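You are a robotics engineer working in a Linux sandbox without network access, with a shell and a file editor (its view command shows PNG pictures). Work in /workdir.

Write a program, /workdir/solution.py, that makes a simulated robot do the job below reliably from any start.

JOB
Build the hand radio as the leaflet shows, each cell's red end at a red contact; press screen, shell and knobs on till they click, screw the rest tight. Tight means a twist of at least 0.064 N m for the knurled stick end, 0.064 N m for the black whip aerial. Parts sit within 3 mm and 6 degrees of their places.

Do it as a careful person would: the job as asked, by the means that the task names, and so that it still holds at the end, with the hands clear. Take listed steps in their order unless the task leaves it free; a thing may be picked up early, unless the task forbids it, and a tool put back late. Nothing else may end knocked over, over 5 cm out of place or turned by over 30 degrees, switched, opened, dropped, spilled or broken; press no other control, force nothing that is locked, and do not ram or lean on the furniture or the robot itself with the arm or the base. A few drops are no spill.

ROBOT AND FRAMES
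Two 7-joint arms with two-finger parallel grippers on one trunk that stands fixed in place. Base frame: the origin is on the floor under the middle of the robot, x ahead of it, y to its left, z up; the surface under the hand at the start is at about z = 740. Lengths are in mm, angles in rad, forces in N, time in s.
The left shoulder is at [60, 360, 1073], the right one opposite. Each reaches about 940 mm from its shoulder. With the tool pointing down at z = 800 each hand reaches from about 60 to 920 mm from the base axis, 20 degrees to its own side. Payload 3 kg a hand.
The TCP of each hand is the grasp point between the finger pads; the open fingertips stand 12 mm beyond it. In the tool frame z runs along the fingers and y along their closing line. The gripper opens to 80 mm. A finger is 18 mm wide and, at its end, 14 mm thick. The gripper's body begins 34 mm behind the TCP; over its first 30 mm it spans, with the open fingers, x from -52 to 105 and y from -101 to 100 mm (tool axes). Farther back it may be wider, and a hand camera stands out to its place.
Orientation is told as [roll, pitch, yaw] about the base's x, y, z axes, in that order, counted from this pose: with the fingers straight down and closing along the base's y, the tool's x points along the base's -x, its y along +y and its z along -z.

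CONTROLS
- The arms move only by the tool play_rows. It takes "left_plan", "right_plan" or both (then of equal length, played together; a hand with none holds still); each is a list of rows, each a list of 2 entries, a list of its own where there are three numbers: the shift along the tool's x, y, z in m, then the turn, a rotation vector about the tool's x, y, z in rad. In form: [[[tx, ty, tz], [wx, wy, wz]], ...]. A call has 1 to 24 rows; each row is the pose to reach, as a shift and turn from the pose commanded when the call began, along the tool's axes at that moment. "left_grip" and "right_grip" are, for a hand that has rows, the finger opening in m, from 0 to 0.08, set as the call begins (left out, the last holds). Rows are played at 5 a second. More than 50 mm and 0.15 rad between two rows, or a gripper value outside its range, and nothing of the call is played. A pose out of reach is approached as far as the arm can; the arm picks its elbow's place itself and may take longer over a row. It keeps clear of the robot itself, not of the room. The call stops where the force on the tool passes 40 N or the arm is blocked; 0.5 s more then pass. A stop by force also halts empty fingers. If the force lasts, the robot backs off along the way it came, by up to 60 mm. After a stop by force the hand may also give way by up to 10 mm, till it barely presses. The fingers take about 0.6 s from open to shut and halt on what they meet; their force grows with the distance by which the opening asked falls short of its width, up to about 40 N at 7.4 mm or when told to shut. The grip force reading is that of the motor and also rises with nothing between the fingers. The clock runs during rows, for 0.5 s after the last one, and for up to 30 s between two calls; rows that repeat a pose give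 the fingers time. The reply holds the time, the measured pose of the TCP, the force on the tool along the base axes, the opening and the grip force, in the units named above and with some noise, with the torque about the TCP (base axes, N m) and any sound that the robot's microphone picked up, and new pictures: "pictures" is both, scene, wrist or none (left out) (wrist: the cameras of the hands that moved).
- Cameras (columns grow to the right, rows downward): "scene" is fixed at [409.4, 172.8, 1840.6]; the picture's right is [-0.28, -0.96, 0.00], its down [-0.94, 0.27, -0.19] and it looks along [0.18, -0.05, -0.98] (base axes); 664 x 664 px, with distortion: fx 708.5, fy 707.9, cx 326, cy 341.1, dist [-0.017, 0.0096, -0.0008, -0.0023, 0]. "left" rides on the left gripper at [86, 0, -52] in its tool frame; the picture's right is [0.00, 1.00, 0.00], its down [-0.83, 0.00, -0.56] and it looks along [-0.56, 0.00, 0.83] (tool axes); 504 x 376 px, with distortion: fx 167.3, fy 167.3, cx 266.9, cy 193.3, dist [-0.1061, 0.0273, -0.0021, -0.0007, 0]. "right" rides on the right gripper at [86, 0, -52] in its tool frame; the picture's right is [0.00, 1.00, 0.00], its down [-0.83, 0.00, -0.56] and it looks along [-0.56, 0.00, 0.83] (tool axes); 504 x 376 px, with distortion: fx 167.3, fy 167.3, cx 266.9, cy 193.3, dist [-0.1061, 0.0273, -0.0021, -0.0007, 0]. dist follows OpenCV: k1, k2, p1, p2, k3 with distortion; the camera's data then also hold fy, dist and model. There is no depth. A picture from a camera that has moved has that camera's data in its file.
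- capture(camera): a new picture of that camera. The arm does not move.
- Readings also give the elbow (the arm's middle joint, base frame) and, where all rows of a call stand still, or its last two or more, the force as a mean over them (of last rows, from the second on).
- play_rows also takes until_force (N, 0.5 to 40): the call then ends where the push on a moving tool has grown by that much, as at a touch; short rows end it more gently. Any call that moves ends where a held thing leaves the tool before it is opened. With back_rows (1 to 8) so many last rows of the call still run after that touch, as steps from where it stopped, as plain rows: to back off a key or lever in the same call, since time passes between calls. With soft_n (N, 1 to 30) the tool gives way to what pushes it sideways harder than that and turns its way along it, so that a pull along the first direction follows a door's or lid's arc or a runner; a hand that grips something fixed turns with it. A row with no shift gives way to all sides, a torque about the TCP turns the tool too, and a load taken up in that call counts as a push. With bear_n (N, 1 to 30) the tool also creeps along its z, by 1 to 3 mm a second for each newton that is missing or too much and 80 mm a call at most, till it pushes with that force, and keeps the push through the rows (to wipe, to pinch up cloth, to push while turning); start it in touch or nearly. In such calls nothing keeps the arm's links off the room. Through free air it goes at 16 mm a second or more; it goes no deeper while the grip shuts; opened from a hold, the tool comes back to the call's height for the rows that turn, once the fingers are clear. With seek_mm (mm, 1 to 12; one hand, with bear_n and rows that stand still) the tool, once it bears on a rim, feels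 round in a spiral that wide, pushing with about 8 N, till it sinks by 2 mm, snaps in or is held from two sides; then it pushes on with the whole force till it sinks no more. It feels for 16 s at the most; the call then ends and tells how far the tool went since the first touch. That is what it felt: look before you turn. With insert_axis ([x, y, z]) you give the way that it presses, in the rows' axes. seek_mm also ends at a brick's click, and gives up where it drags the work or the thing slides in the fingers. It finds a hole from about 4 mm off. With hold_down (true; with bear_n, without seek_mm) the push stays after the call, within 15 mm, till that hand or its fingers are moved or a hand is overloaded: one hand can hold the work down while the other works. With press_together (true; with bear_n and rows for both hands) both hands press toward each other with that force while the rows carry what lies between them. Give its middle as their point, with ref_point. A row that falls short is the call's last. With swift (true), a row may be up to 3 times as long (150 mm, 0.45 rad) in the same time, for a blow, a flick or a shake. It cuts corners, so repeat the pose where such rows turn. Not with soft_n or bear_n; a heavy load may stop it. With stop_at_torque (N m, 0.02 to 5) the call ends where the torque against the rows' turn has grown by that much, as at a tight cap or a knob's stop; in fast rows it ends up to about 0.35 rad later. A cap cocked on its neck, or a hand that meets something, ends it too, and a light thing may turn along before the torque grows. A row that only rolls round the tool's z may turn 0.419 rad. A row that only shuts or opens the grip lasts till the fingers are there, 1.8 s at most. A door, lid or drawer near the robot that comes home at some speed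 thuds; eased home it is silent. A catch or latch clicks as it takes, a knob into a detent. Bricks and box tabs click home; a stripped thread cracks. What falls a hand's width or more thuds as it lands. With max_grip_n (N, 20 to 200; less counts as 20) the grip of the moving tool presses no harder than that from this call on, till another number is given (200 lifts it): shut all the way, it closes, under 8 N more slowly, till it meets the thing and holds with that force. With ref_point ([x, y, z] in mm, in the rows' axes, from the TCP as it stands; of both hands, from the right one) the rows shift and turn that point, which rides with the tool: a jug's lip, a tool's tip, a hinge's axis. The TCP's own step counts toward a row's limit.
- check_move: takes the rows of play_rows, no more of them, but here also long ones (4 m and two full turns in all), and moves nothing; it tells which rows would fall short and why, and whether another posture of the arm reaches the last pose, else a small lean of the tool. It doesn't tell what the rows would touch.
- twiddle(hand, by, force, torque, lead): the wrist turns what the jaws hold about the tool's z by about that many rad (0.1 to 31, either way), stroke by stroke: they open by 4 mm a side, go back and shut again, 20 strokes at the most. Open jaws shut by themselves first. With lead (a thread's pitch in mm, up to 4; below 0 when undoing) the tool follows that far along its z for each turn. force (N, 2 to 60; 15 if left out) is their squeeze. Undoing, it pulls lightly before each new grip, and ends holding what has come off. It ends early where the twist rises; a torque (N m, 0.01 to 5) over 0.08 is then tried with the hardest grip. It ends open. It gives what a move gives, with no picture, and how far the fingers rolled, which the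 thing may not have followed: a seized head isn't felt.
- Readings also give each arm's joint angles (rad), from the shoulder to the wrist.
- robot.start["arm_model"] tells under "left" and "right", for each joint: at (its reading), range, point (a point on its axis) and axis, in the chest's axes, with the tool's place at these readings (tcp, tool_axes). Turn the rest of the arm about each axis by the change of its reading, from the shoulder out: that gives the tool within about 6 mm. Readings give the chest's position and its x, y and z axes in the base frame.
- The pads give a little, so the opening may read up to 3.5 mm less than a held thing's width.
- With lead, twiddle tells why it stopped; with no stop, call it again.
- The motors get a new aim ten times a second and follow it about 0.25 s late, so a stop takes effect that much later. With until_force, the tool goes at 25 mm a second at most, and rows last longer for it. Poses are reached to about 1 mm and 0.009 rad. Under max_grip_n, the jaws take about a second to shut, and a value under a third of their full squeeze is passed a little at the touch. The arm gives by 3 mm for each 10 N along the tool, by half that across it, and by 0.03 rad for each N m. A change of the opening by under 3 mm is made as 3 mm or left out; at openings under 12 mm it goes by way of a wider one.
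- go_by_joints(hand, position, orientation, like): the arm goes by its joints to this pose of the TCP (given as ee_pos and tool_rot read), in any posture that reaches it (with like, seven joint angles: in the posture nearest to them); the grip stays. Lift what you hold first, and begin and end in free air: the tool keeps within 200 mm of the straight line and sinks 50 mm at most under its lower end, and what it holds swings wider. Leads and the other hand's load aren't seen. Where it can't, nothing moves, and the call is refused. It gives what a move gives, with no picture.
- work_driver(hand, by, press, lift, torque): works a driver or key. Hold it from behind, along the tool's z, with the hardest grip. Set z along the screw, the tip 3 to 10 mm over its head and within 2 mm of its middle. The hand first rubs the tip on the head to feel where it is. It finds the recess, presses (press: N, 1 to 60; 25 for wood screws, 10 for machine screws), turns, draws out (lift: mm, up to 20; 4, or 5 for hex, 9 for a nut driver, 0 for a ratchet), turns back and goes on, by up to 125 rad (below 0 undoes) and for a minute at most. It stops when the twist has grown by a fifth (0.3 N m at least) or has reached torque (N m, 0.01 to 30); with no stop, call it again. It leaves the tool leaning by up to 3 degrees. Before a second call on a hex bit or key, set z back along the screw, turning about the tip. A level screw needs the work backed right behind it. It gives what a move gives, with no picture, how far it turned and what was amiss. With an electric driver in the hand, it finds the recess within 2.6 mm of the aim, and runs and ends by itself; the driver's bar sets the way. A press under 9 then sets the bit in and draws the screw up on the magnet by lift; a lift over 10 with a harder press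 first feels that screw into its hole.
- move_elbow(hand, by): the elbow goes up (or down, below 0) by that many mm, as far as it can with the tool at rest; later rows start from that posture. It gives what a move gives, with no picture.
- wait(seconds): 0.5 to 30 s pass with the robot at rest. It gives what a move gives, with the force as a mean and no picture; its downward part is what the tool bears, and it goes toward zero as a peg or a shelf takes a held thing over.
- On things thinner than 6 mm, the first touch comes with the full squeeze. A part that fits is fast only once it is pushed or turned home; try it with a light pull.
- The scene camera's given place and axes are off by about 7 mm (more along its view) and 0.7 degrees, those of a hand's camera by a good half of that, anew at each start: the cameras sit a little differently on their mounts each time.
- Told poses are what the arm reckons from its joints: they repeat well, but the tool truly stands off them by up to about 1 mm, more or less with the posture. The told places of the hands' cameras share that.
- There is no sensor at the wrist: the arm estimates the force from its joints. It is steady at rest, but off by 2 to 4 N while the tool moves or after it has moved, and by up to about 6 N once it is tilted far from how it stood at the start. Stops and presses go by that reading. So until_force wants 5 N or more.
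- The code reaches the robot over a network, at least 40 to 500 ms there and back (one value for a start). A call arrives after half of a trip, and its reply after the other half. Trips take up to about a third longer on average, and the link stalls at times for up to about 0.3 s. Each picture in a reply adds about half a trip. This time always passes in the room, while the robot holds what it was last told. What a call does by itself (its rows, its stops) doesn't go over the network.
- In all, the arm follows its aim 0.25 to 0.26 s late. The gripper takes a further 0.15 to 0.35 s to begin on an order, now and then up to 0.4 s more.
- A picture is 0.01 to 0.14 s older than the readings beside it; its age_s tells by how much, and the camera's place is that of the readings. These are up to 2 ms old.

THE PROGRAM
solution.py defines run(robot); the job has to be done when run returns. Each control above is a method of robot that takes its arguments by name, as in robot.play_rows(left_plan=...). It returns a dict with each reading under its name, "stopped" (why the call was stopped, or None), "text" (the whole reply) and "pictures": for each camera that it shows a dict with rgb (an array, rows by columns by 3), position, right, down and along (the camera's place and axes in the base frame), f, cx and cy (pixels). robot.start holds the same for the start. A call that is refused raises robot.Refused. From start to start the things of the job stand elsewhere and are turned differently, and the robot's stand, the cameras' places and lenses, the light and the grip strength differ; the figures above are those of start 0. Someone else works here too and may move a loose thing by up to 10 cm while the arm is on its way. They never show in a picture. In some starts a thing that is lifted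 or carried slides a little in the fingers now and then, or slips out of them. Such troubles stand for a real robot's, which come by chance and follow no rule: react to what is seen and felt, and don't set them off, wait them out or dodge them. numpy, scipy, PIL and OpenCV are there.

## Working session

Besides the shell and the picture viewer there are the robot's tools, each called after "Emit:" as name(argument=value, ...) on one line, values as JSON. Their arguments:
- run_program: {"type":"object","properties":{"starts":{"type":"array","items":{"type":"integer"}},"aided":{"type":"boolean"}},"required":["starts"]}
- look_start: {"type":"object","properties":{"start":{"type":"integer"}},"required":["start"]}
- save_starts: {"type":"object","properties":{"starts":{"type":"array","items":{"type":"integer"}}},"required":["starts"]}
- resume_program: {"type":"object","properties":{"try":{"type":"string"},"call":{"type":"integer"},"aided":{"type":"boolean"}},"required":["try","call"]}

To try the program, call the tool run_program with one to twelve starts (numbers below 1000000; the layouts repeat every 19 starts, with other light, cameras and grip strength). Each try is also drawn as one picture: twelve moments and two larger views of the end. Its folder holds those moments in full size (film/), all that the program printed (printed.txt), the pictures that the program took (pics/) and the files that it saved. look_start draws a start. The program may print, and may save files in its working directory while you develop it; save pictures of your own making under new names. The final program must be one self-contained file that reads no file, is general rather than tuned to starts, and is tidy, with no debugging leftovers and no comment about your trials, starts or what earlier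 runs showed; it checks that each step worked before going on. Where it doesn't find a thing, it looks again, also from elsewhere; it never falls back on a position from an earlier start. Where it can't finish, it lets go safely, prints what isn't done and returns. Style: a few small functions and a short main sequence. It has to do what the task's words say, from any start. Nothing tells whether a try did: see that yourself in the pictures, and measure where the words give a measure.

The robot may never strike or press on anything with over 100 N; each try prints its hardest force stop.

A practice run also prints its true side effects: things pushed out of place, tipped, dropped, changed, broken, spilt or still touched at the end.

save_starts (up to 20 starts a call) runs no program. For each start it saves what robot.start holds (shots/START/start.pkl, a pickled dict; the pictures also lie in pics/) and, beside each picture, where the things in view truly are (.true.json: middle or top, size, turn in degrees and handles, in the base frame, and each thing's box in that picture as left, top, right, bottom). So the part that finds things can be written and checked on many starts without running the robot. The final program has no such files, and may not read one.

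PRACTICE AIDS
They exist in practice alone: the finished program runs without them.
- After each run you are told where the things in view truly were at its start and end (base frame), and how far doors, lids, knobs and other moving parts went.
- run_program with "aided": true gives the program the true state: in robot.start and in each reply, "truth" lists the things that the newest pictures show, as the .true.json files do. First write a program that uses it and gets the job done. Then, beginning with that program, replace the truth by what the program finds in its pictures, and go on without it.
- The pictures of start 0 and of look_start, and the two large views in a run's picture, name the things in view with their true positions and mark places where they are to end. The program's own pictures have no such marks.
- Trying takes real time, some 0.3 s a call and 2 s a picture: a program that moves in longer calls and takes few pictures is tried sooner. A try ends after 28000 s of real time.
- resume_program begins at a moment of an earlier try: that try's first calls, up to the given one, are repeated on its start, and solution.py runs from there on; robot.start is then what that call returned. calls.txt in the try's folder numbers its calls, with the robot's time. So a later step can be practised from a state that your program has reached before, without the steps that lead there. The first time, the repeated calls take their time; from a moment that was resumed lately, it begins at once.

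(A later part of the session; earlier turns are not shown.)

```bash
cd /workdir && sed -n 1000,1460p solution.py
```

```text
        points = self.chain.forward(joints[None])[1][0]
        links = np.r_[spread(points[3], points[4], 60), points[4:5], apply(tool, [-207 * Z, -150 * Z])]
        return min(self.bench.room(links).min(), norm(links[:, None] - cloud[::8]).min(),
                   norm(links[:, None] - self.other.parked).min() - 85) - 68

    def choose_home(self, eye):
        """Picks a place to wait at, on the arm's own side, where it hides little of the bench from an eye."""
        points, bench = self.bench.table(40)[0].reshape(-1, 3), self.bench
        weights = np.exp(-norm(apply(inv(bench.tray), points) / [250, 400, np.inf]) ** 2)
        homes = [pose((x, y * np.sign(self.chain.points[0, 1]), bench.tray[2, 3] + z)) @ DOWN
                 for x in (250, 370, 500) for y in (300, 380, 460) for z in (250, 400, 550)]
        options = [(np.average(shaded(self.body(q), eye, points), weights=weights) + .1 * cramp
                    + norm(np.abs(T[:3, 3]) - (330, 480, 1000)) / 6000, T, q)
                   for T, q, cramp in zip(homes, *self.chain.solve(homes))
                   if hand_clearance(bench, T, np.empty((0, 3)), 80) > 10]
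        _, self.home, joints = min(options, key=lambda option: option[0])
        self.parked = self.body(joints)

    def margins(self, path, cloud):
        """How far the arm, the hand and its load stay from all else, for rows of joint angles."""
        tree, gaps = cKDTree(cloud), []
        for q, tool in zip(path, self.chain.forward(path)[0]):
            gap = min(self.clearance(tool, cloud, q), hand_clearance(self.bench, tool, cloud, self.opening)[0])
            if self.held:
                dots = self.held.kind.shape.dots
                load = apply(tool @ self.hold, dots[::len(dots) // 200 + 1])
                gap = min(gap, self.bench.room(load).min(), tree.query(load, distance_upper_bound=40)[0].min() - 3)
            gaps.append(gap)
        return np.array(gaps)

    def route(self, goal, joints):
        """The room to spare on a way to a goal, and its poses; it leads higher where the direct way is tight."""
        cloud, best, start = self.bench.cloud(self.held), None, self.joints
        if np.abs(start - self.posture)[:6].max() > .7:
            start = self.chain.solve(self.tool, self.posture)[0][0]
        for rise, back in ((0, 0), (85, 0), (110, 0), (140, 0), (140, 30), (190, 90), (240, 180)):
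            stops = [start]
            for T, q in ((self.tool, start), (goal, joints)) if rise else ():
                via = nudged(T, np.r_[-back * unit(T[:3, 3] - self.chain.points[0])[:2],
                                      max(0, self.bench.tray[2, 3] + rise - T[2, 3]), 0, 0, 0])
                stops.append(self.chain.solve(via, q)[0][0] if norm(via[:3, 3] - T[:3, 3]) > 1 else q)
            path = np.vstack([np.linspace(a, b, 40) for a, b in zip(stops, stops[1:] + [joints])])
            tools = self.chain.forward(path)[0]
            turns = Rotation.from_matrix(tools[:, :3, :3])
            rows = np.r_[0, np.cumsum(np.maximum(norm(np.diff(tools[:, :3, 3], axis=0)) / 42,
                                                 (turns[1:] * turns[:-1].inv()).magnitude() / .13))]
            path = np.transpose([np.interp(np.linspace(0, rows[-1], 3 * int(rows[-1]) + 7), rows, q) for q in path.T])
            gaps = self.margins(path, cloud)
            spare = np.min(gaps - np.minimum(18, np.linspace(gaps[0], gaps[-1], len(gaps)) - 3))
            if best is None or spare > best[0] + 2:
                best = spare, path
            if spare > 0:
                break
        return best[0], [*self.chain.forward(best[1][2:-1:3])[0], goal]

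    def approach(self, goal, joints, least=-9):
        """Goes toward a pose, unless the way is too tight; gives whether the tool got there."""
        spare, poses = self.route(goal, joints)
        if spare > least:
            self.follow(poses)
            self.posture = joints
        return self.is_at(goal)

    def travel(self, goal, joints=None):
        """Goes to a pose through free air, if need be by way of the waiting place."""
        self.other.park()
        joints = self.chain.solve(goal)[0][0] if joints is None else joints
        if not self.approach(goal, joints):
            self.park()
            if not self.approach(goal, joints):
                raise Trouble(f"the {self.side} arm did not get to where it was sent")

    def is_at(self, goal, within=6.5):
        return norm(self.tool[:3, 3] - goal[:3, 3]) < within and norm(rotvec(goal @ inv(self.tool))) < .03

    def park(self):
        """Goes to the waiting place and takes the usual posture there."""
        if not self.is_at(self.home):
            joints = self.chain.solve(self.home)[0][0]
            if not self.approach(self.home, joints, -np.inf):
                self.line(pose(Z * max(0, self.bench.tray[2, 3] + 200 - self.aim[2, 3])) @ self.aim)
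            self.jump(self.home, joints)


# ---------------------------------------------------------------- planning

HOVER = 45
SPINS = np.arange(12) * np.pi / 6


def viewpoint(arm, target, radius, seen=(), like=None, near=95., but=None, along=None, firm=.35):
    """A pose like a given one from which the hand's camera sees a ball whole, from a new side or along a line."""
    like = arm.tool if like is None else like
    heading, options = np.arctan2(-like[1, 0], -like[0, 0]), []
    for spin, tilt in itertools.product(heading + SPINS, (0, .3, .55)):
        turn = turned(Z * spin) @ turned(-Y * tilt) @ DOWN
        cost = norm(rotvec(turn @ inv(like))) * firm
        for ahead, aside, far in itertools.product((.1, .32, .55), (-.7, -.35, 0, .35, .7), (1, 1.3, 1.7, 2.3)):
            if abs(ahead - .32) + radius / (near * far) < .52 or (ahead == .32 and not aside):
                ray = turn[:3, :3] @ unit(np.array([-np.tan(ahead), aside, 1]))
                gain = min([1., *(np.arccos(min(1, ray @ r)) for r in seen)]) if along is None else 2 * ray @ along
                options.append((cost - 2 * gain + far + 4 * max(0, ray[2] + .66) + .1 * abs(aside),
                                target - near * far * ray - turn[:3, :3] @ arm.mount[:3, 3], turn))
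    options.sort(key=lambda option: option[0])
    cloud, others = arm.bench.cloud(), arm.bench.cloud(but)
    others = others[(norm(others - target) < 130) & (norm(others - target) > radius)]
    for k in range(0, len(options), 120):
        poses = [pose(at, turn[:3, :3]) for _, at, turn in options[k:k + 120]]
        for T, q, cramp in zip(poses, *arm.chain.solve(poses)):
            if cramp < 1 and min(arm.clearance(T, cloud, q), hand_clearance(arm.bench, T, cloud, arm.opening)) > 16:
                sight = spread(target, apply(T, arm.mount[:3, 3]), 6)
                if but is None or k > 300 or norm(sight[:, None] - others).min(initial=99) > 7:
                    return T, q
    raise Trouble("there is no place to look from")


class Grip:
    """A way to lay the fingers on a part: their axes in its frame, and the shifts that the TCP may take."""

    def __init__(self, part, solid, closing, pitch):
        low, high = solid.low, solid.high
        middle = (low.mean(0) + high.mean(0)) / 2
        along = turned(closing * pitch)[:3, :3] @ unit(cross(closing, cross(closing, part.T[2, :3])))
        self.part, self.solid, self.width = part, solid, np.ptp(np.r_[low, high] @ closing)
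        self.frame = pose(middle, np.transpose([cross(closing, along), closing, along]))
        self.pick = part.T @ self.frame
        self.shifts = None

    def prepare(self, bench, cloud):
        """Weighs the shifts by how well the pads hold there and how clear the hand stays."""
        solid, closing = self.solid, self.frame[:3, 1]
        flat = not solid.is_round or abs(closing[2]) > .5
        patch = spread(solid.low.mean(0), solid.high.mean(0), 1)
        if flat:
            patch = np.array([p[:3] for p in solid.skin(1.4) if p[3:] @ closing > .99])
        patch = apply(inv(self.frame), patch)
        shifts = np.array([(x, 0, z) for x in np.arange(-22, 23, 1.) for z in np.arange(-26, 12, 1.)])
        shifts = shifts[(shifts[:, 0] % 2 == 0) | (self.width < 13)]
        on = patch - shifts[:, None]
        touch = np.clip(np.minimum(9 - np.abs(on[..., 0]), np.minimum(12 - on[..., 2], on[..., 2] + 9)) / 3, 0, 1)
        share = touch.sum(1) / (65 if flat else 12)
        shifts, touch, share = (a[share > .3] for a in (shifts, touch, share))
        self.centres = apply(self.frame, touch @ patch / touch.sum(1)[:, None])
        off_middle = np.abs(touch @ patch[:, 0] / touch.sum(1) - shifts[:, 0])
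        self.costs, self.shifts = 2 * np.maximum(0, 1 - share) + .4 / (1 + share) + .02 * off_middle, shifts
        own = apply(inv(self.frame), self.part.kind.shape.dots)
        own = own[(np.abs(own[:, 1]) > self.width / 2 + 1) | (own[:, 2] < shifts[:, 2].min(initial=12) - 9)]
        if len(shifts):
            self.weigh(hand_clearance(bench, self.pick, apply(self.pick, own), self.width + 2, 10, shifts, 3), 1, 1.5)
        if len(self.shifts):
            self.weigh(hand_clearance(bench, self.pick, cloud, self.width, 6, self.shifts, 3), .8, 2.5)

    def weigh(self, gaps, least, ample):
        self.costs = self.costs + .25 * np.maximum(0, ample - gaps)
        self.shifts, self.costs, self.centres = (a[gaps > least] for a in (self.shifts, self.costs, self.centres))

    def best_hold(self, goal, bench, cloud):
        """The cost, and the part's pose in the hand, of the best shift for setting it down at a goal."""
        if self.shifts is None:
            self.prepare(bench, cloud)
        if not len(self.shifts):
            return np.inf, None
        gaps = hand_clearance(bench, goal @ self.frame, cloud, self.width, 4, self.shifts, 2)
        lever = norm(((self.centres - self.part.kind.shape.middle) @ goal[:3, :3].T)[:, :2])
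        costs = np.where(gaps > .3, self.costs + lever / 25 + .3 * np.maximum(0, 1.5 - gaps), np.inf)
        return costs.min(), inv(self.frame @ pose(self.shifts[costs.argmin()]))


def grips(part, solid):
    """The grips that come at a solid of a part from above, with the fingers closing about level."""
    T, closings = part.T, [X, Y, -X, -Y]
    if solid.is_round:
        level = unit(cross(T[2, :3], Z)) if lean(T) > .02 else X
        closings = [level, -level] if lean(T) > .2 else [turned(Z * spin)[:3, :3] @ level for spin in SPINS]
    pitches = np.arange(-10, 11) * np.pi / 36 if lean(T) > .5 else np.arange(-4, 5) * np.pi / 18
    found = [Grip(part, solid, c, pitch) for c in closings + [Z, -Z] if abs(T[2, :3] @ c) < .42
             for pitch in pitches + upright_pitch(T, c, lean(T) < .5)]
    return [grip for grip in found if grip.pick[2, 2] < -.6 and grip.width < 70]


def upright_pitch(T, closing, wanted):
    """The pitch at which a grip runs along the axis of a part that leans."""
    return wanted * np.arcsin(cross(unit(cross(closing, cross(closing, T[2, :3]))), -Z * np.sign(T[2, 2])) @ closing)


class Carry:
    """A plan: which arm takes a part how, and where to."""

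    def __init__(self, cost, arm, grip, hold, goal):
        self.cost, self.arm, self.hold, self.goal = cost, arm, hold, goal
        self.part, self.width = grip.part, grip.width


def plan_carry(part, handle, goals_for, arms):
    """The cheapest way to carry a part to one of the goals, with costs, that each grip has; None if none."""
    bench, options, plans = arms[0].bench, [], []
    cloud = bench.cloud(part)
    candidates = [(grip, goals) for grip in grips(part, handle) for goals in [goals_for(grip)] if goals]
    for arm in arms if candidates else ():
        cramps = reach_costs(arm, [grip.pick for grip, _ in candidates], cloud)
        options += [(cost + cramp + .6 * lean(grip.pick) + .08 * np.arccos(np.clip(
            grip.pick[:3, 1] @ (goal @ grip.frame)[:3, 1], -1, 1)), arm, grip, goal)
            for (grip, goals), cramp in zip(candidates, cramps) if cramp < np.inf for cost, goal in goals]
    options.sort(key=lambda option: option[0])
    while options and (not plans or options[0][0] < min(plan.cost for plan in plans) - .4) and len(plans) < 30:
        options = [option for option in options if option[2].shifts is None or len(option[2].shifts)]
        batch, options = options[:60], options[60:]
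        for arm in arms:
            mine = [option for option in batch if option[1] is arm]
            for (cost, _, grip, goal), cramp in zip(mine, reach_costs(arm, [o[3] @ o[2].frame for o in mine], cloud)):
                best = min((plan.cost for plan in plans), default=np.inf)
                extra, hold = grip.best_hold(goal, bench, cloud) if cost + cramp < best - .1 else (np.inf, None)
                if cost + cramp + extra < best:
                    extra += max(reach_costs(arm, [part.T @ inv(hold), goal @ inv(hold)], cloud))
                plans += [Carry(cost + cramp + extra, arm, grip, hold, goal)] * int(extra < np.inf)
    return min(plans, key=lambda plan: plan.cost, default=None)


def reach_costs(arm, tools, cloud):
    """How awkward it is for an arm to come down to each pose; inf where it cannot."""
    if not tools:
        return []
    joints, low = arm.chain.solve([pose(Z * 8) @ T for T in tools])
    high = arm.chain.solve([pose(Z * (HOVER + 12)) @ T for T in tools], joints)[1]
    return [cost if cost < 2 and arm.clearance(T, cloud, q) > 5 else np.inf
            for T, q, cost in zip(tools, joints, np.maximum(low, high))]


def seat_goals(kind, seat, most_lean):
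    """For each grip, the ways to end in a seat with the hand nearly upright."""
    def goals(grip):
        ends = [seat @ twin for twin in kind.twins[::1 + (kind.fold == ROUND)]] if lean(seat) < 1 else [seat]
        if lean(seat) > 1 and kind.fold == ROUND:
            roll = np.arctan2(*-seat[2, 1::-1]) - np.arctan2(*grip.frame[1::-1, 2])
            ends = [seat @ turned(Z * roll)] * int(kind is not CELL or abs(grip.frame[2, 1]) < .5)
        return [(3 * lean(end @ grip.frame), end) for end in ends if (end @ grip.frame)[2, 2] < -np.cos(most_lean)]
    return goals


def rest_goals(kind, up, spot, bench, askew):
    """For each grip, the ways to set the part down at a spot, with `up` on top or at most `askew` off it."""
    def goals(grip):
        found, wanted = [], up @ grip.frame[:3, :3]
        for off, drop in itertools.product((0, .09, -.09, .17, -.17, .26, -.26), (.3, 3) if askew else (.3,)):
            tilt = np.arctan2(wanted[0], -wanted[2]) + off
            if abs(off) <= askew and abs(wanted[1]) < .1 and abs(tilt) < .93:
                T = turned(Y * tilt) @ DOWN @ inv(grip.frame)
                T = pose(spot - apply(T, kind.shape.middle)) @ T
                T = pose(Z * (drop - bench.hover(kind.shape, T))) @ T
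                found += [(4 * abs(off) + .1 * drop + .6 * abs(tilt), pose(spot, Z * spin) @ pose(-spot) @ T)
                          for spin in SPINS]
        return found
    return goals


def free_spots(bench, part):
    """A few clear and level places for setting a part down, the best first."""
    x, y = np.meshgrid(np.arange(-300., 100, 12), np.arange(-420., 420, 12))
    points = apply(bench.tray, np.c_[x.ravel(), y.ravel(), 0 * x.ravel()])
    points[:, 2] = bench.ground(points)
    radius = part.kind.shape.size / 2
    room = cKDTree(bench.cloud(part)[:, :2]).query(points[:, :2])[0] - radius
    level = bench.ground(points, radius + 12) == bench.ground(points, -radius - 12)
    costs = np.where(level & (room > 28), norm(points[:, :2] - [480, 0]) / 120 - np.minimum(room, 75) / 40, np.inf)
    spots = []
    while len(spots) < 3 and costs.min() < np.inf:
        spots.append(points[costs.argmin()])
        costs[norm(points - spots[-1]) < 60] = np.inf
    return spots


def on_ground(kind, T, spot, bench):
    """The pose in which a part, turned about as T is, rests level at a spot."""
    T = levelled(kind, T)[0]
    T = pose(spot - apply(T, kind.shape.middle)) @ T
    return pose(-Z * bench.hover(kind.shape, T)) @ T


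def plan_seat(part, goal, arms):
    """A plan to take a part straight to its seat."""
    most_lean = .02 if part.kind in (KNOB, *SCREWED) else .2
    return plan_carry(part, part.kind.handles[0], seat_goals(part.kind, goal, most_lean), arms)


def plan_upright(part, handle, arms):
    """A plan to set a part down nearer to the robot and the right way up; one that is upside down, on its side."""
    bench, up = arms[0].bench, part.T[2, :3]
    wanted = [unit(up * [1, 1, 0] + 1e-3 * X)] if part.kind is CELL else [Z] if up[2] > -.5 else [X, Y, -X, -Y]
    for top, spot in itertools.product(wanted, free_spots(bench, part)):
        plan = plan_carry(part, handle, rest_goals(part.kind, top, spot, bench, .27 * (top @ up < .8)), arms)
        if plan:
            return plan


def plan_shift(part, handle, arms):
    """A plan to set a part down as it lies, at a place and so turned that it can be righted from there."""
    bench, now, fallback = arms[0].bench, part.T, None
    for spot in free_spots(bench, part):
        rests = [on_ground(part.kind, turned(Z * spin) @ now, spot, bench) for spin in SPINS]
        for rest in sorted(rests, key=lambda T: T[0, 2]):
            plan = plan_carry(part, handle, seat_goals(part.kind, pose(.3 * Z) @ rest, .9), arms)
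            part.T, fallback = rest, fallback or plan
            handy = plan and plan_upright(part, part.kind.handles[0], arms)
            part.T = now
            if handy:
                return plan
    return fallback


def plan_rest(part, arms):
    """A plan to set a part down somewhere else, if it can be, in a better way."""
    plans = (planner(part, handle, arms) for handle in part.kind.handles for planner in (plan_upright, plan_shift))
    return next(filter(None, plans), None)


# ---------------------------------------------------------------- looking about

LOOKOUTS = [(-250, 140), (-230, 350), (-60, 400), (70, 380), (130, 270), (-80, 190), (60, 110)]
SURE, LIKELY = .28, .17


def set_up(robot):
    """Both arms, at a bench as first guessed from the mat."""
    bench = Bench(pose((700, 0, 740 - TABLE_Z)))
    left, right = arms = [Arm(robot, side, bench) for side in ("left", "right")]
    left.other, right.other = right, left
    views = [View(picture, camera_pose(picture)) for picture in robot.start["pictures"].values()]
    tray, eye = find_mat(views, 740), np.array(robot.start["pictures"]["scene"]["position"])
    if tray is None:
        for arm in arms:
            arm.choose_home(eye)
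            arm.park()
        picture = robot.capture(camera="scene")["pictures"]["scene"]
        tray = find_mat(views + [View(picture, camera_pose(picture))] + [arm.look() for arm in arms], 740)
    if tray is None:
        raise Trouble("the mat was not found")
    bench.tray, bench.leaflet = tray, tray @ LEAFLET_AT
    for arm in arms:
        arm.choose_home(eye)
    return arms


def look_at(arm, target, radius, **wishes):
    arm.travel(*viewpoint(arm, target, radius, **wishes))
    return arm.look()


def tray_views(arm, near):
    """Views of the tray with the hand turned and tilted in several ways."""
    middle, views = apply(arm.bench.tray, 10 * Z), []
    way = middle - arm.chain.points[0]
    for spin, tilt in ((-1.5, 0), (0, .55), (0, 0), (1.5, 0))[::1 if arm.side == "left" else -1]:
        like = turned(Z * (np.arctan2(way[1], way[0]) + spin)) @ turned(-Y * tilt) @ DOWN
        views.append(look_at(arm, middle, near * .42, like=like, near=near, firm=3))
    return views


def tune(arm, views, distant):
    """Finds from views of the empty tray how the camera sits on the hand and how the arm's reckoning is off."""
    tray, mount, share = calibrate(views, arm.bench.tray, distant)
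    if share < .45:
        raise Trouble("the lower shell was not found")
    if arm.side == "left":
        arm.bench.tray = tray
    back = pose(arm.bench.tray[:3, 3] - tray[:3, 3])
    arm.mount, arm.bias, arm.tool, arm.aim = mount, arm.bias @ inv(back), back @ arm.tool, back @ arm.aim
    for view in views + distant:
        view.tool = back @ view.tool
        view.camera = view.tool @ mount


def scan(arm, spots):
    """Views from above some spots of the tray's frame, told for the left arm."""
    views, bench = [], arm.bench
    for x, y in spots:
        at = apply(bench.tray, (x, y if arm.side == "left" else -y, 130))
        poses = [pose(at, -Y * tilt) @ DOWN for tilt in (0, .2, .4, .6)]
        for T, q, cramp in zip(poses, *arm.chain.solve(poses)):
            if cramp < 1 and hand_clearance(bench, T, bench.cloud(), 80) > 12:
                with contextlib.suppress(Trouble):
                    arm.travel(T, q)
                    views.append(arm.look())
                break
    return views


def nearest_arm(arms, point):
    """The arm that reaches a point with most ease."""
    return min(arms, key=lambda arm: abs(norm(point - arm.chain.points[0]) - 620) + .15 * norm(point - arm.tool[:3, 3]))


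def inspect(arms, target, radius, count, but=None):
    """Close views of a ball from different sides."""
    arm, views = nearest_arm(arms, target), []
    for _ in range(count):
        rays = [unit(target - view.eye) for view in views]
        views.append(look_at(arm, target, radius, seen=rays, but=but, near=max(90, 1.7 * radius)))
    return views


def best_of(parts):
    return max(parts, key=lambda part: part.score)


def match_any(kind, spot, views, bench, but=None):
    """The best fit of a part near a spot, at rest in a usual way or else tumbled."""
    found = match(kind, spot, views, bench, but)
    if found.score < 1.2 * SURE or bench.perch(spot, kind.shape.size / 2):
        found = best_of([found, match(kind, spot, views, bench, but, tumbled_guesses)])
    return found


def identify(kind, spot, views, arms, search):
    """The missing part that best fits what lies at a spot; where the views leave doubt, the hand looks closer."""
    bench = arms[0].bench
    found = match(kind, spot, [] if kind in DULL else views, bench)
    if found.score < SURE:
        with contextlib.suppress(Trouble):
            close = inspect(arms, spot, kind.shape.size / 2 + 16, 2)
            kinds = [k for k in dict.fromkeys(bench.missing()) if k is kind or {k, kind} <= set(DULL)]
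            found = best_of(search(k, spot, close, bench) for k in kinds)
            if found.score < 1.5 * SURE and norm((found.middle - spot)[:2]) > 6:
                found = best_of([found, *(match(k, found.middle, close, bench) for k in kinds)])
    return found


def admit(parts, least, bench):
    """Adds to the known parts those that are missing, fit at least so well and clash with none; gives how many."""
    count = len(bench.parts)
    for part in sorted(parts, key=lambda part: -part.score):
        if part.score > least and part.kind in bench.missing() and not any(map(part.overlaps, bench.parts)):
            bench.parts.append(part)
    return len(bench.parts) - count


def take_stock(views, arms, least=SURE, search=match, most_misses=6):
    """Finds in some views the parts that are not known yet, if they fit at least so well."""
    bench = arms[0].bench
    survey, tried = Survey(views, bench), {kind.telltale: [] for kind in STOCK}
    for kind in dict.fromkeys(bench.missing()):
        misses = 0
        while kind in bench.missing() and misses < most_misses:
            spot = survey.spot(kind, tried[kind.telltale])
            if spot is None:
                break
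            tried[kind.telltale].append(spot)
            if admit([identify(kind, spot, views, arms, search)], least, bench):
                survey.explain(bench.parts[-1].kind.shape, bench.parts[-1].T)
            else:
                misses += 1


def search_bench(arms):
    """Looks all over the bench from new places till no part is missing; parts in doubt are sought anew."""
    bench = arms[0].bench
    for shift, least, search in ((35, SURE, match), (-35, SURE, match_any), (0, LIKELY, match_any)):
        if bench.missing():
            views = [view for arm in arms for view in scan(arm, np.add(LOOKOUTS, (-20, shift)))]
            bench.parts = [part for part in bench.parts if part.seated or search is match or part.score > 1.2 * SURE]
            take_stock(views, arms, least, search)
```

```bash
cd /workdir && sed -n 1460,1913p solution.py
```

```text
def get_bearings(arms):
    """Finds the tray, the leaflet and all parts, and tunes both cameras."""
    bench, views = arms[0].bench, {}
    for arm in arms:
        views[arm] = tray_views(arm, 175), scan(arm, LOOKOUTS)
        tune(arm, *views[arm])
    everything = [view for near, distant in views.values() for view in near + distant]
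    bench.leaflet = find_leaflet(everything, bench)
    take_stock(everything, arms)
    for arm, (near, distant) in views.items():
        tune(arm, near + tray_views(arm, 110), distant)
    search_bench(arms)
    bench.scene = aligned(scene_view(arms), bench)


def scene_view(arms):
    """The scene camera's view of the bench, with both arms out of the way."""
    for arm in arms:
        arm.park()
    picture, last = arms[0].robot.capture(camera="scene")["pictures"]["scene"], arms[0].bench.scene
    return View(picture, last.camera if last else camera_pose(picture))


def hollowness(part, views, end):
    """For each view that faces one end (1 or -1) of a round part: how much darker than its rim the middle shows."""
    shape = part.kind.shape
    centre, normal = apply(part.T, Z * shape.middle[2] * (1 + end)), part.T[:3, 2] * end
    ring = np.c_[np.cos(SPINS), np.sin(SPINS), 0 * SPINS] @ part.T[:3, :3].T
    shades = [[np.log(view.colours(centre + ring * r).mean(1) + 10) for r in (.8, shape.corners[:, 0].max() * .72)]
              for view in views if unit(view.eye - centre) @ normal > .45 and view.shows(centre)]
    return [np.median(rim) - np.mean(middle) for middle, rim in shades]


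def find_bore(part, views, arms):
    """Turns a knob's or stick end's pose over if its bore is at the other end."""
    for end in (1, -1):
        if part.T[2, 2] * end > -.3 and not hollowness(part, views, end):
            ray = unit(-part.T[:3, 2] * end - .6 * Z)
            views = views + [look_at(nearest_arm(arms, part.middle), part.middle, 16, near=80, but=part, along=ray)]
    part.T = judge(part.kind, part.T, views, arms[0].bench, part).T
    top, foot = (np.mean(hollowness(part, views, end) or .25) for end in (1, -1))
    if top > foot:
        part.T = part.T @ pose(2 * part.kind.shape.middle * Z, X * np.pi)


def locate(part, arms, margin=1.):
    """Measures a part from close by; a new pose must fit better by the margin. One that is not there is lost."""
    bench, kind = arms[0].bench, part.kind
    views = inspect(arms, part.middle, kind.shape.size / 2 + 6, 2, but=part)
    found = judge(kind, part.T, views, bench, part)
    if found.score < 1.2 * SURE:
        search = match_any if bench.perch(part.middle, kind.shape.size / 2) else match
        other = search(kind, part.middle, views, bench, part)
        found = other if other.score > margin * found.score or found.score < LIKELY else found
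    if found.score < LIKELY:
        bench.lose(part)
        raise Trouble(f"the {kind.name} is not where it was")
    part.T, part.score = found.T, max(part.score, found.score)
    if kind in (STICK, KNOB):
        find_bore(part, views, arms)


def find_lost(spots, arms):
    """Looks for lost parts at some spots, then around these, and then all over."""
    bench, doubtful, seen = arms[0].bench, [], []
    for spot in spots:
        with contextlib.suppress(Trouble):
            kinds = list(dict.fromkeys(bench.missing()))
            views = kinds and inspect(arms, spot, max(kind.shape.size for kind in kinds) / 2 + 16, 3)
            found = [match_any(kind, spot, views, bench) for kind in kinds]
            admit(found, SURE, bench)
            doubtful, seen = doubtful + found, seen + views
    if bench.missing():
        take_stock(seen, arms, SURE, match_any, 3)
    admit(doubtful, LIKELY, bench)
    search_bench(arms)


def keep_track(arms):
    """Finds the parts again that were lost or have moved since the scene camera's last view."""
    bench, view = arms[0].bench, scene_view(arms)
    change = changes(bench.scene, view)
    for part in bench.loose():
        if lookup(change, view.project(apply(part.T, part.kind.shape.dots))).mean() > .15:
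            with contextlib.suppress(Trouble):
                locate(part, arms)
    if bench.missing():
        find_lost(changed_spots(change, view, bench) + bench.clues, arms)
    bench.scene, bench.clues = view, []
    if bench.missing():
        raise Trouble(f"the {bench.missing()[0].name} was not found")


# ---------------------------------------------------------------- taking and putting down


def settle(arm, goal):
    """Goes the last bit to a pose, and makes up for what the arm stops short."""
    arm.line(goal)
    arm.line(goal @ inv(arm.tool) @ arm.aim)


def sag(arm, view):
    """How much farther out of the fingers than thought a view shows the held part, and the share of edges met."""
    view, give = View(view.picture, arm.mount, np.eye(4), arm.opening), np.array([.01, .4, 3, 1e-3, 1e-3, 1e-3])
    fits = [fit(arm.held.kind.shape, pose(Z * z) @ arm.hold, [view], give, (2, 1.5, 1.2)) for z in (0, 3, -3, 6)]
    T, share = max(fits, key=lambda f: f[1] - .015 * abs(f[0][2, 3] - arm.hold[2, 3]))
    return T[2, 3] - arm.hold[2, 3], share


def check_hold(arm, view):
    """Makes sure that the held part still sits in the fingers as it was gripped."""
    (before, fitted), (now, share) = arm.first_seen, sag(arm, view)
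    if abs(arm.opening - arm.width) > 1.5 or share < .5 * fitted or now - max(before, -.4) > 1.6:
        raise Trouble(f"the {arm.held.kind.name} has slid in the fingers")


def grasp(plan):
    """Grips a part as planned."""
    part, arm, bench = plan.part, plan.arm, plan.arm.bench
    cloud, goal = bench.cloud(part), part.T @ inv(plan.hold)
    stroke = next((s for s in (22, 16, 11, 8) if hand_clearance(bench, goal, cloud, plan.width, s)[0] > 1.5), 6)
    arm.travel(pose(Z * HOVER) @ goal)
    view = arm.look(grip=plan.width + stroke)
    shift, share = drift(view, [(part.kind.shape, part.T)], bench.neighbours(part.middle, part))
    if share < .22:
        raise Trouble(f"the {part.kind.name} is not under the hand")
    part.T, goal = pose(shift) @ part.T, pose(shift) @ goal
    arm.line(goal, until_force=8)
    if not arm.is_at(goal, 2):
        arm.line(goal @ inv(arm.tool) @ arm.aim, step=2, until_force=6)
    if arm.tool[2, 3] > goal[2, 3] + 2.5:
        raise Trouble(f"the fingers met something beside the {part.kind.name}")
    hold = pose((inv(arm.tool) @ part.T - plan.hold)[:3, 3] * [1, 0, 1]) @ plan.hold
    view = arm.look(grip=0, max_grip_n=45)
    if not -3.5 < arm.opening - plan.width < 1.5:
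        if arm.opening < 3:
            bench.lose(part)
        arm.play([arm.aim], grip=plan.width + stroke)
        raise Trouble(f"the fingers did not shut on the {part.kind.name} as they should")
    arm.held, arm.hold, arm.width = part, hold, arm.opening
    arm.first_seen = sag(arm, view)


def lift(arm, **options):
    return arm.line(pose(Z * HOVER) @ arm.aim, **options)


def carry(arm, goal):
    """Lifts the gripped part and brings it over a goal; gives the view from there."""
    if lift(arm)["stopped"]:
        raise Trouble(f"the {arm.held.kind.name} did not come free")
    arm.travel(pose(Z * HOVER) @ goal @ inv(arm.hold))
    view = arm.look()
    check_hold(arm, view)
    return view


def let_go(arm, stroke):
    """Opens the fingers a little and lifts the hand clear."""
    arm.held = None
    arm.play([arm.aim], grip=arm.width + stroke)
    arm.relax()
    lift(arm)


def set_down(arm, goal, slack=0.):
    """Lowers the held part onto the mat or the table and lets go; it may hang lower than thought by the slack."""
    part, home = arm.held, goal @ inv(arm.hold)
    arm.line(pose(Z * (5 + slack)) @ home)
    arm.line(pose(-Z * (1 + slack)) @ home, step=2, until_force=5)
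    let_go(arm, 10)
    part.T = on_ground(part.kind, part.T, part.middle, arm.bench)


def put_aside(arm):
    """Sets the held part down on a free spot, tilted as it is."""
    part, bench = arm.held, arm.bench
    for spot, spin in itertools.product(free_spots(bench, part), sorted(SPINS - np.pi, key=abs)):
        goal = pose(spot, Z * spin) @ pose(-part.middle) @ part.T
        goal = pose(-Z * bench.hover(part.kind.shape, goal)) @ goal
        tool, cloud = goal @ inv(arm.hold), bench.cloud(part)
        clear = hand_clearance(bench, pose(Z * 2) @ tool, cloud, arm.width, 10) > 0
        if clear and reach_costs(arm, [tool], cloud)[0] < 1:
            arm.travel(pose(Z * HOVER) @ tool)
            return set_down(arm, goal, slack=12)
    raise Trouble(f"there is no place for the {part.kind.name}")


def free_hands(arms):
    """Lifts the hands clear and puts down what they hold."""
    for arm in arms:
        arm.relax()
        if arm.tool[2, 3] < arm.bench.tray[2, 3] + 130 and lift(arm, until_force=15)["stopped"] and arm.held:
            let_go(arm, 5)
        if arm.held:
            put_aside(arm)


def plan_relief(part, arms):
    """A plan to set a part down in a better way or, where it is hemmed in, to move a loose neighbour away."""
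    near = [other for other in arms[0].bench.loose() if norm(other.middle - part.middle) < 150]
    for mover in sorted(near, key=lambda other: norm(other.middle - part.middle)):
        if mover is not part:
            locate(mover, arms)
        plan = plan_rest(mover, arms)
        if plan:
            return plan
    raise Trouble(f"there is no way to take the {part.kind.name}")


def set_right(part, goal, arms):
    """Measures a part and sets things right till it can be taken to its goal; gives the plan for that."""
    for _ in range(6):
        locate(part, arms)
        plan = plan_seat(part, goal, arms)
        if plan:
            return plan
        plan = plan_relief(part, arms)
        grasp(plan)
        carry(plan.arm, plan.goal)
        set_down(plan.arm, plan.goal)
    raise Trouble(f"the {part.kind.name} could not be set right")


# ---------------------------------------------------------------- building

TIGHT = .09  # N m
TRIES, PATIENCE = 8, 4500  # for each seat, and s in all


class Seat:
    """A part's place in the radio, how far above it the way in begins, and the push that takes the part home."""

    def __init__(self, kind, at, depth, push, turn=(0, 0, 0)):
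        self.kind, self.T, self.depth, self.push = kind, pose(at, turn), depth, push
        self.part, self.clicked = None, False


def radio_seats():
    """The seats in the order of the leaflet."""
    return [*(Seat(CELL, (-44, y + 32.3, 16.5), 14, 15, X * np.pi / 2) for y in (48.5, -48.5)),
            Seat(SENDER, (45, 0, 4.7), 8, 8), Seat(SPEAKER, (-43, 0, 4.7), 6.5, 8), Seat(BOARD, (1.5, 0, 9), 8, 8),
            Seat(SCREEN, (-8.6, 0, 10.6), 10, 25), *(Seat(POT, (42, y, 4.7), 7.5, 8) for y in (58, -58)),
            Seat(RED_GIMBAL, (0, 50, 5), 8.5, 8), Seat(BLUE_GIMBAL, (0, -50, 5), 8.5, 8),
            Seat(SHELL, (0, 0, 11.9), 25, 30), *(Seat(KNOB, (42, y, 36.6), 11, 25) for y in (58, -58)),
            *(Seat(STICK, (0, y, 44.3), 9, 8) for y in (50, -50)), Seat(AERIAL, (45, 0, 37.5), 9, 8)]


def radio_drift(view, bench, part, T):
    """By how much a view shows the radio shifted from where it is known to be, with a part at T in the way."""
    seated = [(shape, at) for shape, at in bench.seated() if at is not part.T]
    if any(shape is SHELL.shape for shape, _ in seated):
        return drift(view, seated, [(part.kind.shape, T)])[0]
    return drift(view, [(MARKS, bench.tray)], seated + [(part.kind.shape, T)])[0]


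def lower(arm, home, step):
    """Lowers the hand till the held part bears on something; gives how far above its home that is."""
    arm.line(pose(Z * (home[2, 3] - 3 - arm.aim[2, 3])) @ arm.aim, step=step, until_force=6)
    return arm.tool[2, 3] - home[2, 3]


def thread_cell(arm, home):
    """Lowers a cell between its contacts, trying again along its length where an end meets one."""
    along = arm.bench.tray[:3, 1]
    for shift in (1.1, -1.1, 2.2, -2.2, 0):
        if lower(arm, home, 1) < 6:
            return
        arm.line(pose(20 * Z) @ home)
        settle(arm, pose(18 * Z + shift * along) @ home)
    raise Trouble("the cell did not pass its contacts")


def insert(arm, seat, home):
    """Lowers the held part into its seat, feeling for the seat if it meets a rim."""
    sunk = home[2, 3] + (5.3 if seat.kind in SCREWED else 2.8)
    if seat.kind is CELL:
        thread_cell(arm, home)
    else:
        lower(arm, home, 2)
    for width in (3, 5):
        if arm.tool[2, 3] > sunk:
            touch = arm.tool[2, 3]
            arm.play([arm.aim], bear_n=seat.push, seek_mm=width)
            arm.relax()
            if seat.kind in SCREWED and arm.tool[2, 3] < touch - 3:
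                return
    if arm.tool[2, 3] > sunk:
        raise Trouble(f"the {seat.kind.name} did not go in")


def press(arm, seat, home):
    """Pushes the held part home; gives whether it is fast. A missing click is sought by setting it on a bit aside."""
    arm.play([arm.aim] * 6, bear_n=seat.push)
    for x, y in sorted(itertools.product((-1, 1, 0), repeat=2), key=norm):
        seat.clicked |= arm.clicked
        if seat.clicked or seat.kind not in CLICKED:
            return True
        arm.relax()
        arm.follow([pose(4.5 * Z) @ home, pose(4.5 * Z + 1.8 * unit(x * X + y * Y)) @ home])
        arm.play([arm.aim] * 15, bear_n=30)
    seat.clicked |= arm.clicked
    return seat.clicked


def screw(arm):
    """Turns the part that the hand has set on a thread; gives whether it got tight."""
    arm.play([arm.aim] * 3, bear_n=5)
    arm.held = None
    arm.relax()
    for _ in range(4):
        reply = arm.read(arm.robot.twiddle(hand=arm.side, by=20, lead=.7, torque=TIGHT))
        if reply["stopped"]:
            break
    arm.relax()
    return "torque asked" in str(reply["stopped"])


def confirm(part, goal, view, arms):
    """Makes sure from a view, or else from a closer look, that a part sits at its goal."""
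    bench, shape = arms[0].bench, part.kind.shape
    shown = pose(radio_drift(view, bench, part, goal)) @ goal
    others = bench.neighbours(goal[:3, 3], part)
    T, share = fit(shape, shown, [view], np.array([1, 1, 2, .03, .03, .03]), others=others)
    part.T, part.seated = goal, False
    if share < .42 or part.kind.apart(T, shown) > 2.5:
        locate(part, arms, margin=1.5)
        if part.kind.apart(part.T, goal) > 3.5:
            raise Trouble(f"the {part.kind.name} is not in its place")
    part.T, part.seated = goal, True


def fit_part(seat, arms):
    """Brings the nearest part of its kind to a seat and makes it fast."""
    bench = arms[0].bench
    goal = bench.tray @ seat.T
    part = min((part for part in bench.loose() if part.kind is seat.kind), key=lambda p: norm(p.middle - goal[:3, 3]))
    plan = set_right(part, goal, arms)
    arm = plan.arm
    arm.clicked = False
    grasp(plan)
    if part.kind.apart(part.T, goal) < 5.5:
        home = pose(Z * (goal[2, 3] - part.T[2, 3])) @ arm.tool
    else:
        seat.clicked, view = False, carry(arm, plan.goal)
        home = pose(radio_drift(view, bench, part, part.T)) @ plan.goal @ inv(arm.hold)
        settle(arm, pose(Z * max(seat.depth + 3, 20)) @ home)
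    insert(arm, seat, home)
    fast = screw(arm) if seat.kind in SCREWED else press(arm, seat, home)
    let_go(arm, 6)
    confirm(part, goal, arm.look(), arms)
    if not fast:
        part.seated = False
        raise Trouble(f"the {seat.kind.name} is not fast yet")
    seat.part = part


def radio_shift(views, bench):
    """The move by which some views show the radio off its place; none if they leave doubt."""
    shape, T = next((thing for thing in bench.seated() if thing[0] is SHELL.shape), (MARKS, bench.tray))
    others = [(part.kind.shape, part.T) for part in bench.parts if part.kind.shape is not shape]
    grid = np.vstack([disc(18, 12) + Z * z for z in (1, 3, 5)])
    guesses = [best_shift(shape, T @ turned(Z * spin), views, grid)[1] for spin in np.arange(-3, 4) * .04]
    found, share = max((fit(shape, guess, views, others=others) for guess in [T, *guesses]), key=lambda f: f[1])
    return found @ inv(T) if share > .55 else np.eye(4)


def nudge(arms, point, way):
    """Pushes a level way from a point with the tips of the shut fingers, if they have room there."""
    bench, cloud = arms[0].bench, arms[0].bench.cloud()
    tip = pose(point, Z * np.arctan2(-way[1], -way[0]))
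    tools = [tip @ turned(Y * tilt) @ pose(half * X + 12 * Z, Z * spin) @ DOWN
             for tilt in (0, .15) for half, spin in zip((9, 14, 9, 14), SPINS[::3])]
    options = [(cost, arm, tool) for arm in arms for cost, tool in zip(reach_costs(arm, tools, cloud), tools)
               if cost < np.inf and hand_clearance(bench, tool, cloud, 0) > 0]
    for _, arm, tool in sorted(options, key=lambda option: option[0])[:1]:
        arm.travel(pose(Z * HOVER) @ tool)
        arm.play([arm.aim], grip=0)
        if not arm.line(tool, until_force=6)["stopped"]:
            arm.line(pose(way) @ tool, step=2, until_force=10)
        arm.follow([tool, pose(Z * HOVER) @ tool])


def square_radio(arms):
    """Pushes the radio back between its chocks if it has ridden up on one."""
    bench = arms[0].bench
    middle, walls = apply(bench.tray, 9 * Z), np.array([60 * X, -60 * X, 88 * Y, -88 * Y]) @ bench.tray[:3, :3].T
    for _ in range(3):
        moves = apply(radio_shift(inspect(arms, middle, 70, 2), bench), middle + walls) - middle - walls
        if moves[:, 2].max() < 3.5:
            return
        out, wall = max(zip(np.sum(moves * unit(walls), 1), walls), key=lambda pair: pair[0])
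        nudge(arms, middle + wall + unit(wall) * (out + 4), -unit(wall) * (out + 5))


def review(seats, arms):
    """Makes sure that the parts in the open radio, as far as nothing lies on them, are still in their seats."""
    bench = arms[0].bench
    for side in (1, -1):
        mine = [seat for seat in seats if seat.part and (seat.T[1, 3] >= 0) == (side > 0)
                and not bench.covered(seat.part)]
        view = mine and look_at(nearest_arm(arms, bench.tray[:3, 3]), apply(bench.tray, (0, 32 * side, 20)), 60,
                                near=125, along=-Z)
        for seat in mine:
            part, seat.part = seat.part, None
            confirm(part, part.T, view, arms)
            seat.part = part


def build(seats, arms):
    """Fills the seats in their order; after trouble it takes stock and tries again."""
    troubles, shaken = [], False
    while seat := next((seat for seat in seats if not seat.part), None):
        try:
            if shaken:
                free_hands(arms)
            if not arms[0].bench.scene:
                get_bearings(arms)
            keep_track(arms)
            if shaken:
                square_radio(arms)
            if seat.kind is SHELL or shaken and seat.kind not in (KNOB, *SCREWED):
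                review(seats, arms)
            shaken = False
            fit_part(seat, arms)
        except (Trouble, ValueError, arms[0].robot.Refused) as trouble:
            troubles, shaken = troubles + [seat], True
            if troubles.count(seat) == TRIES or max(arm.clock for arm in arms) > PATIENCE:
                raise
            print(f"Trying again: {trouble}.")


def withdraw(arms):
    """Puts down what the hands still hold and takes them clear of the bench."""
    with contextlib.suppress(Trouble, ValueError):
        free_hands(arms)
    for arm in arms:
        with contextlib.suppress(Trouble):
            arm.park()


def run(robot):
    seats, arms = radio_seats(), []
    try:
        arms = set_up(robot)
        build(seats, arms)
    except (Trouble, ValueError, robot.Refused) as trouble:
        print(f"Stopped: {trouble}.")
    withdraw(arms)
    undone = [seat.kind.name for seat in seats if not seat.part]
    print("Not fitted: " + ", ".join(undone) + "." if undone else "The radio is built.")
```

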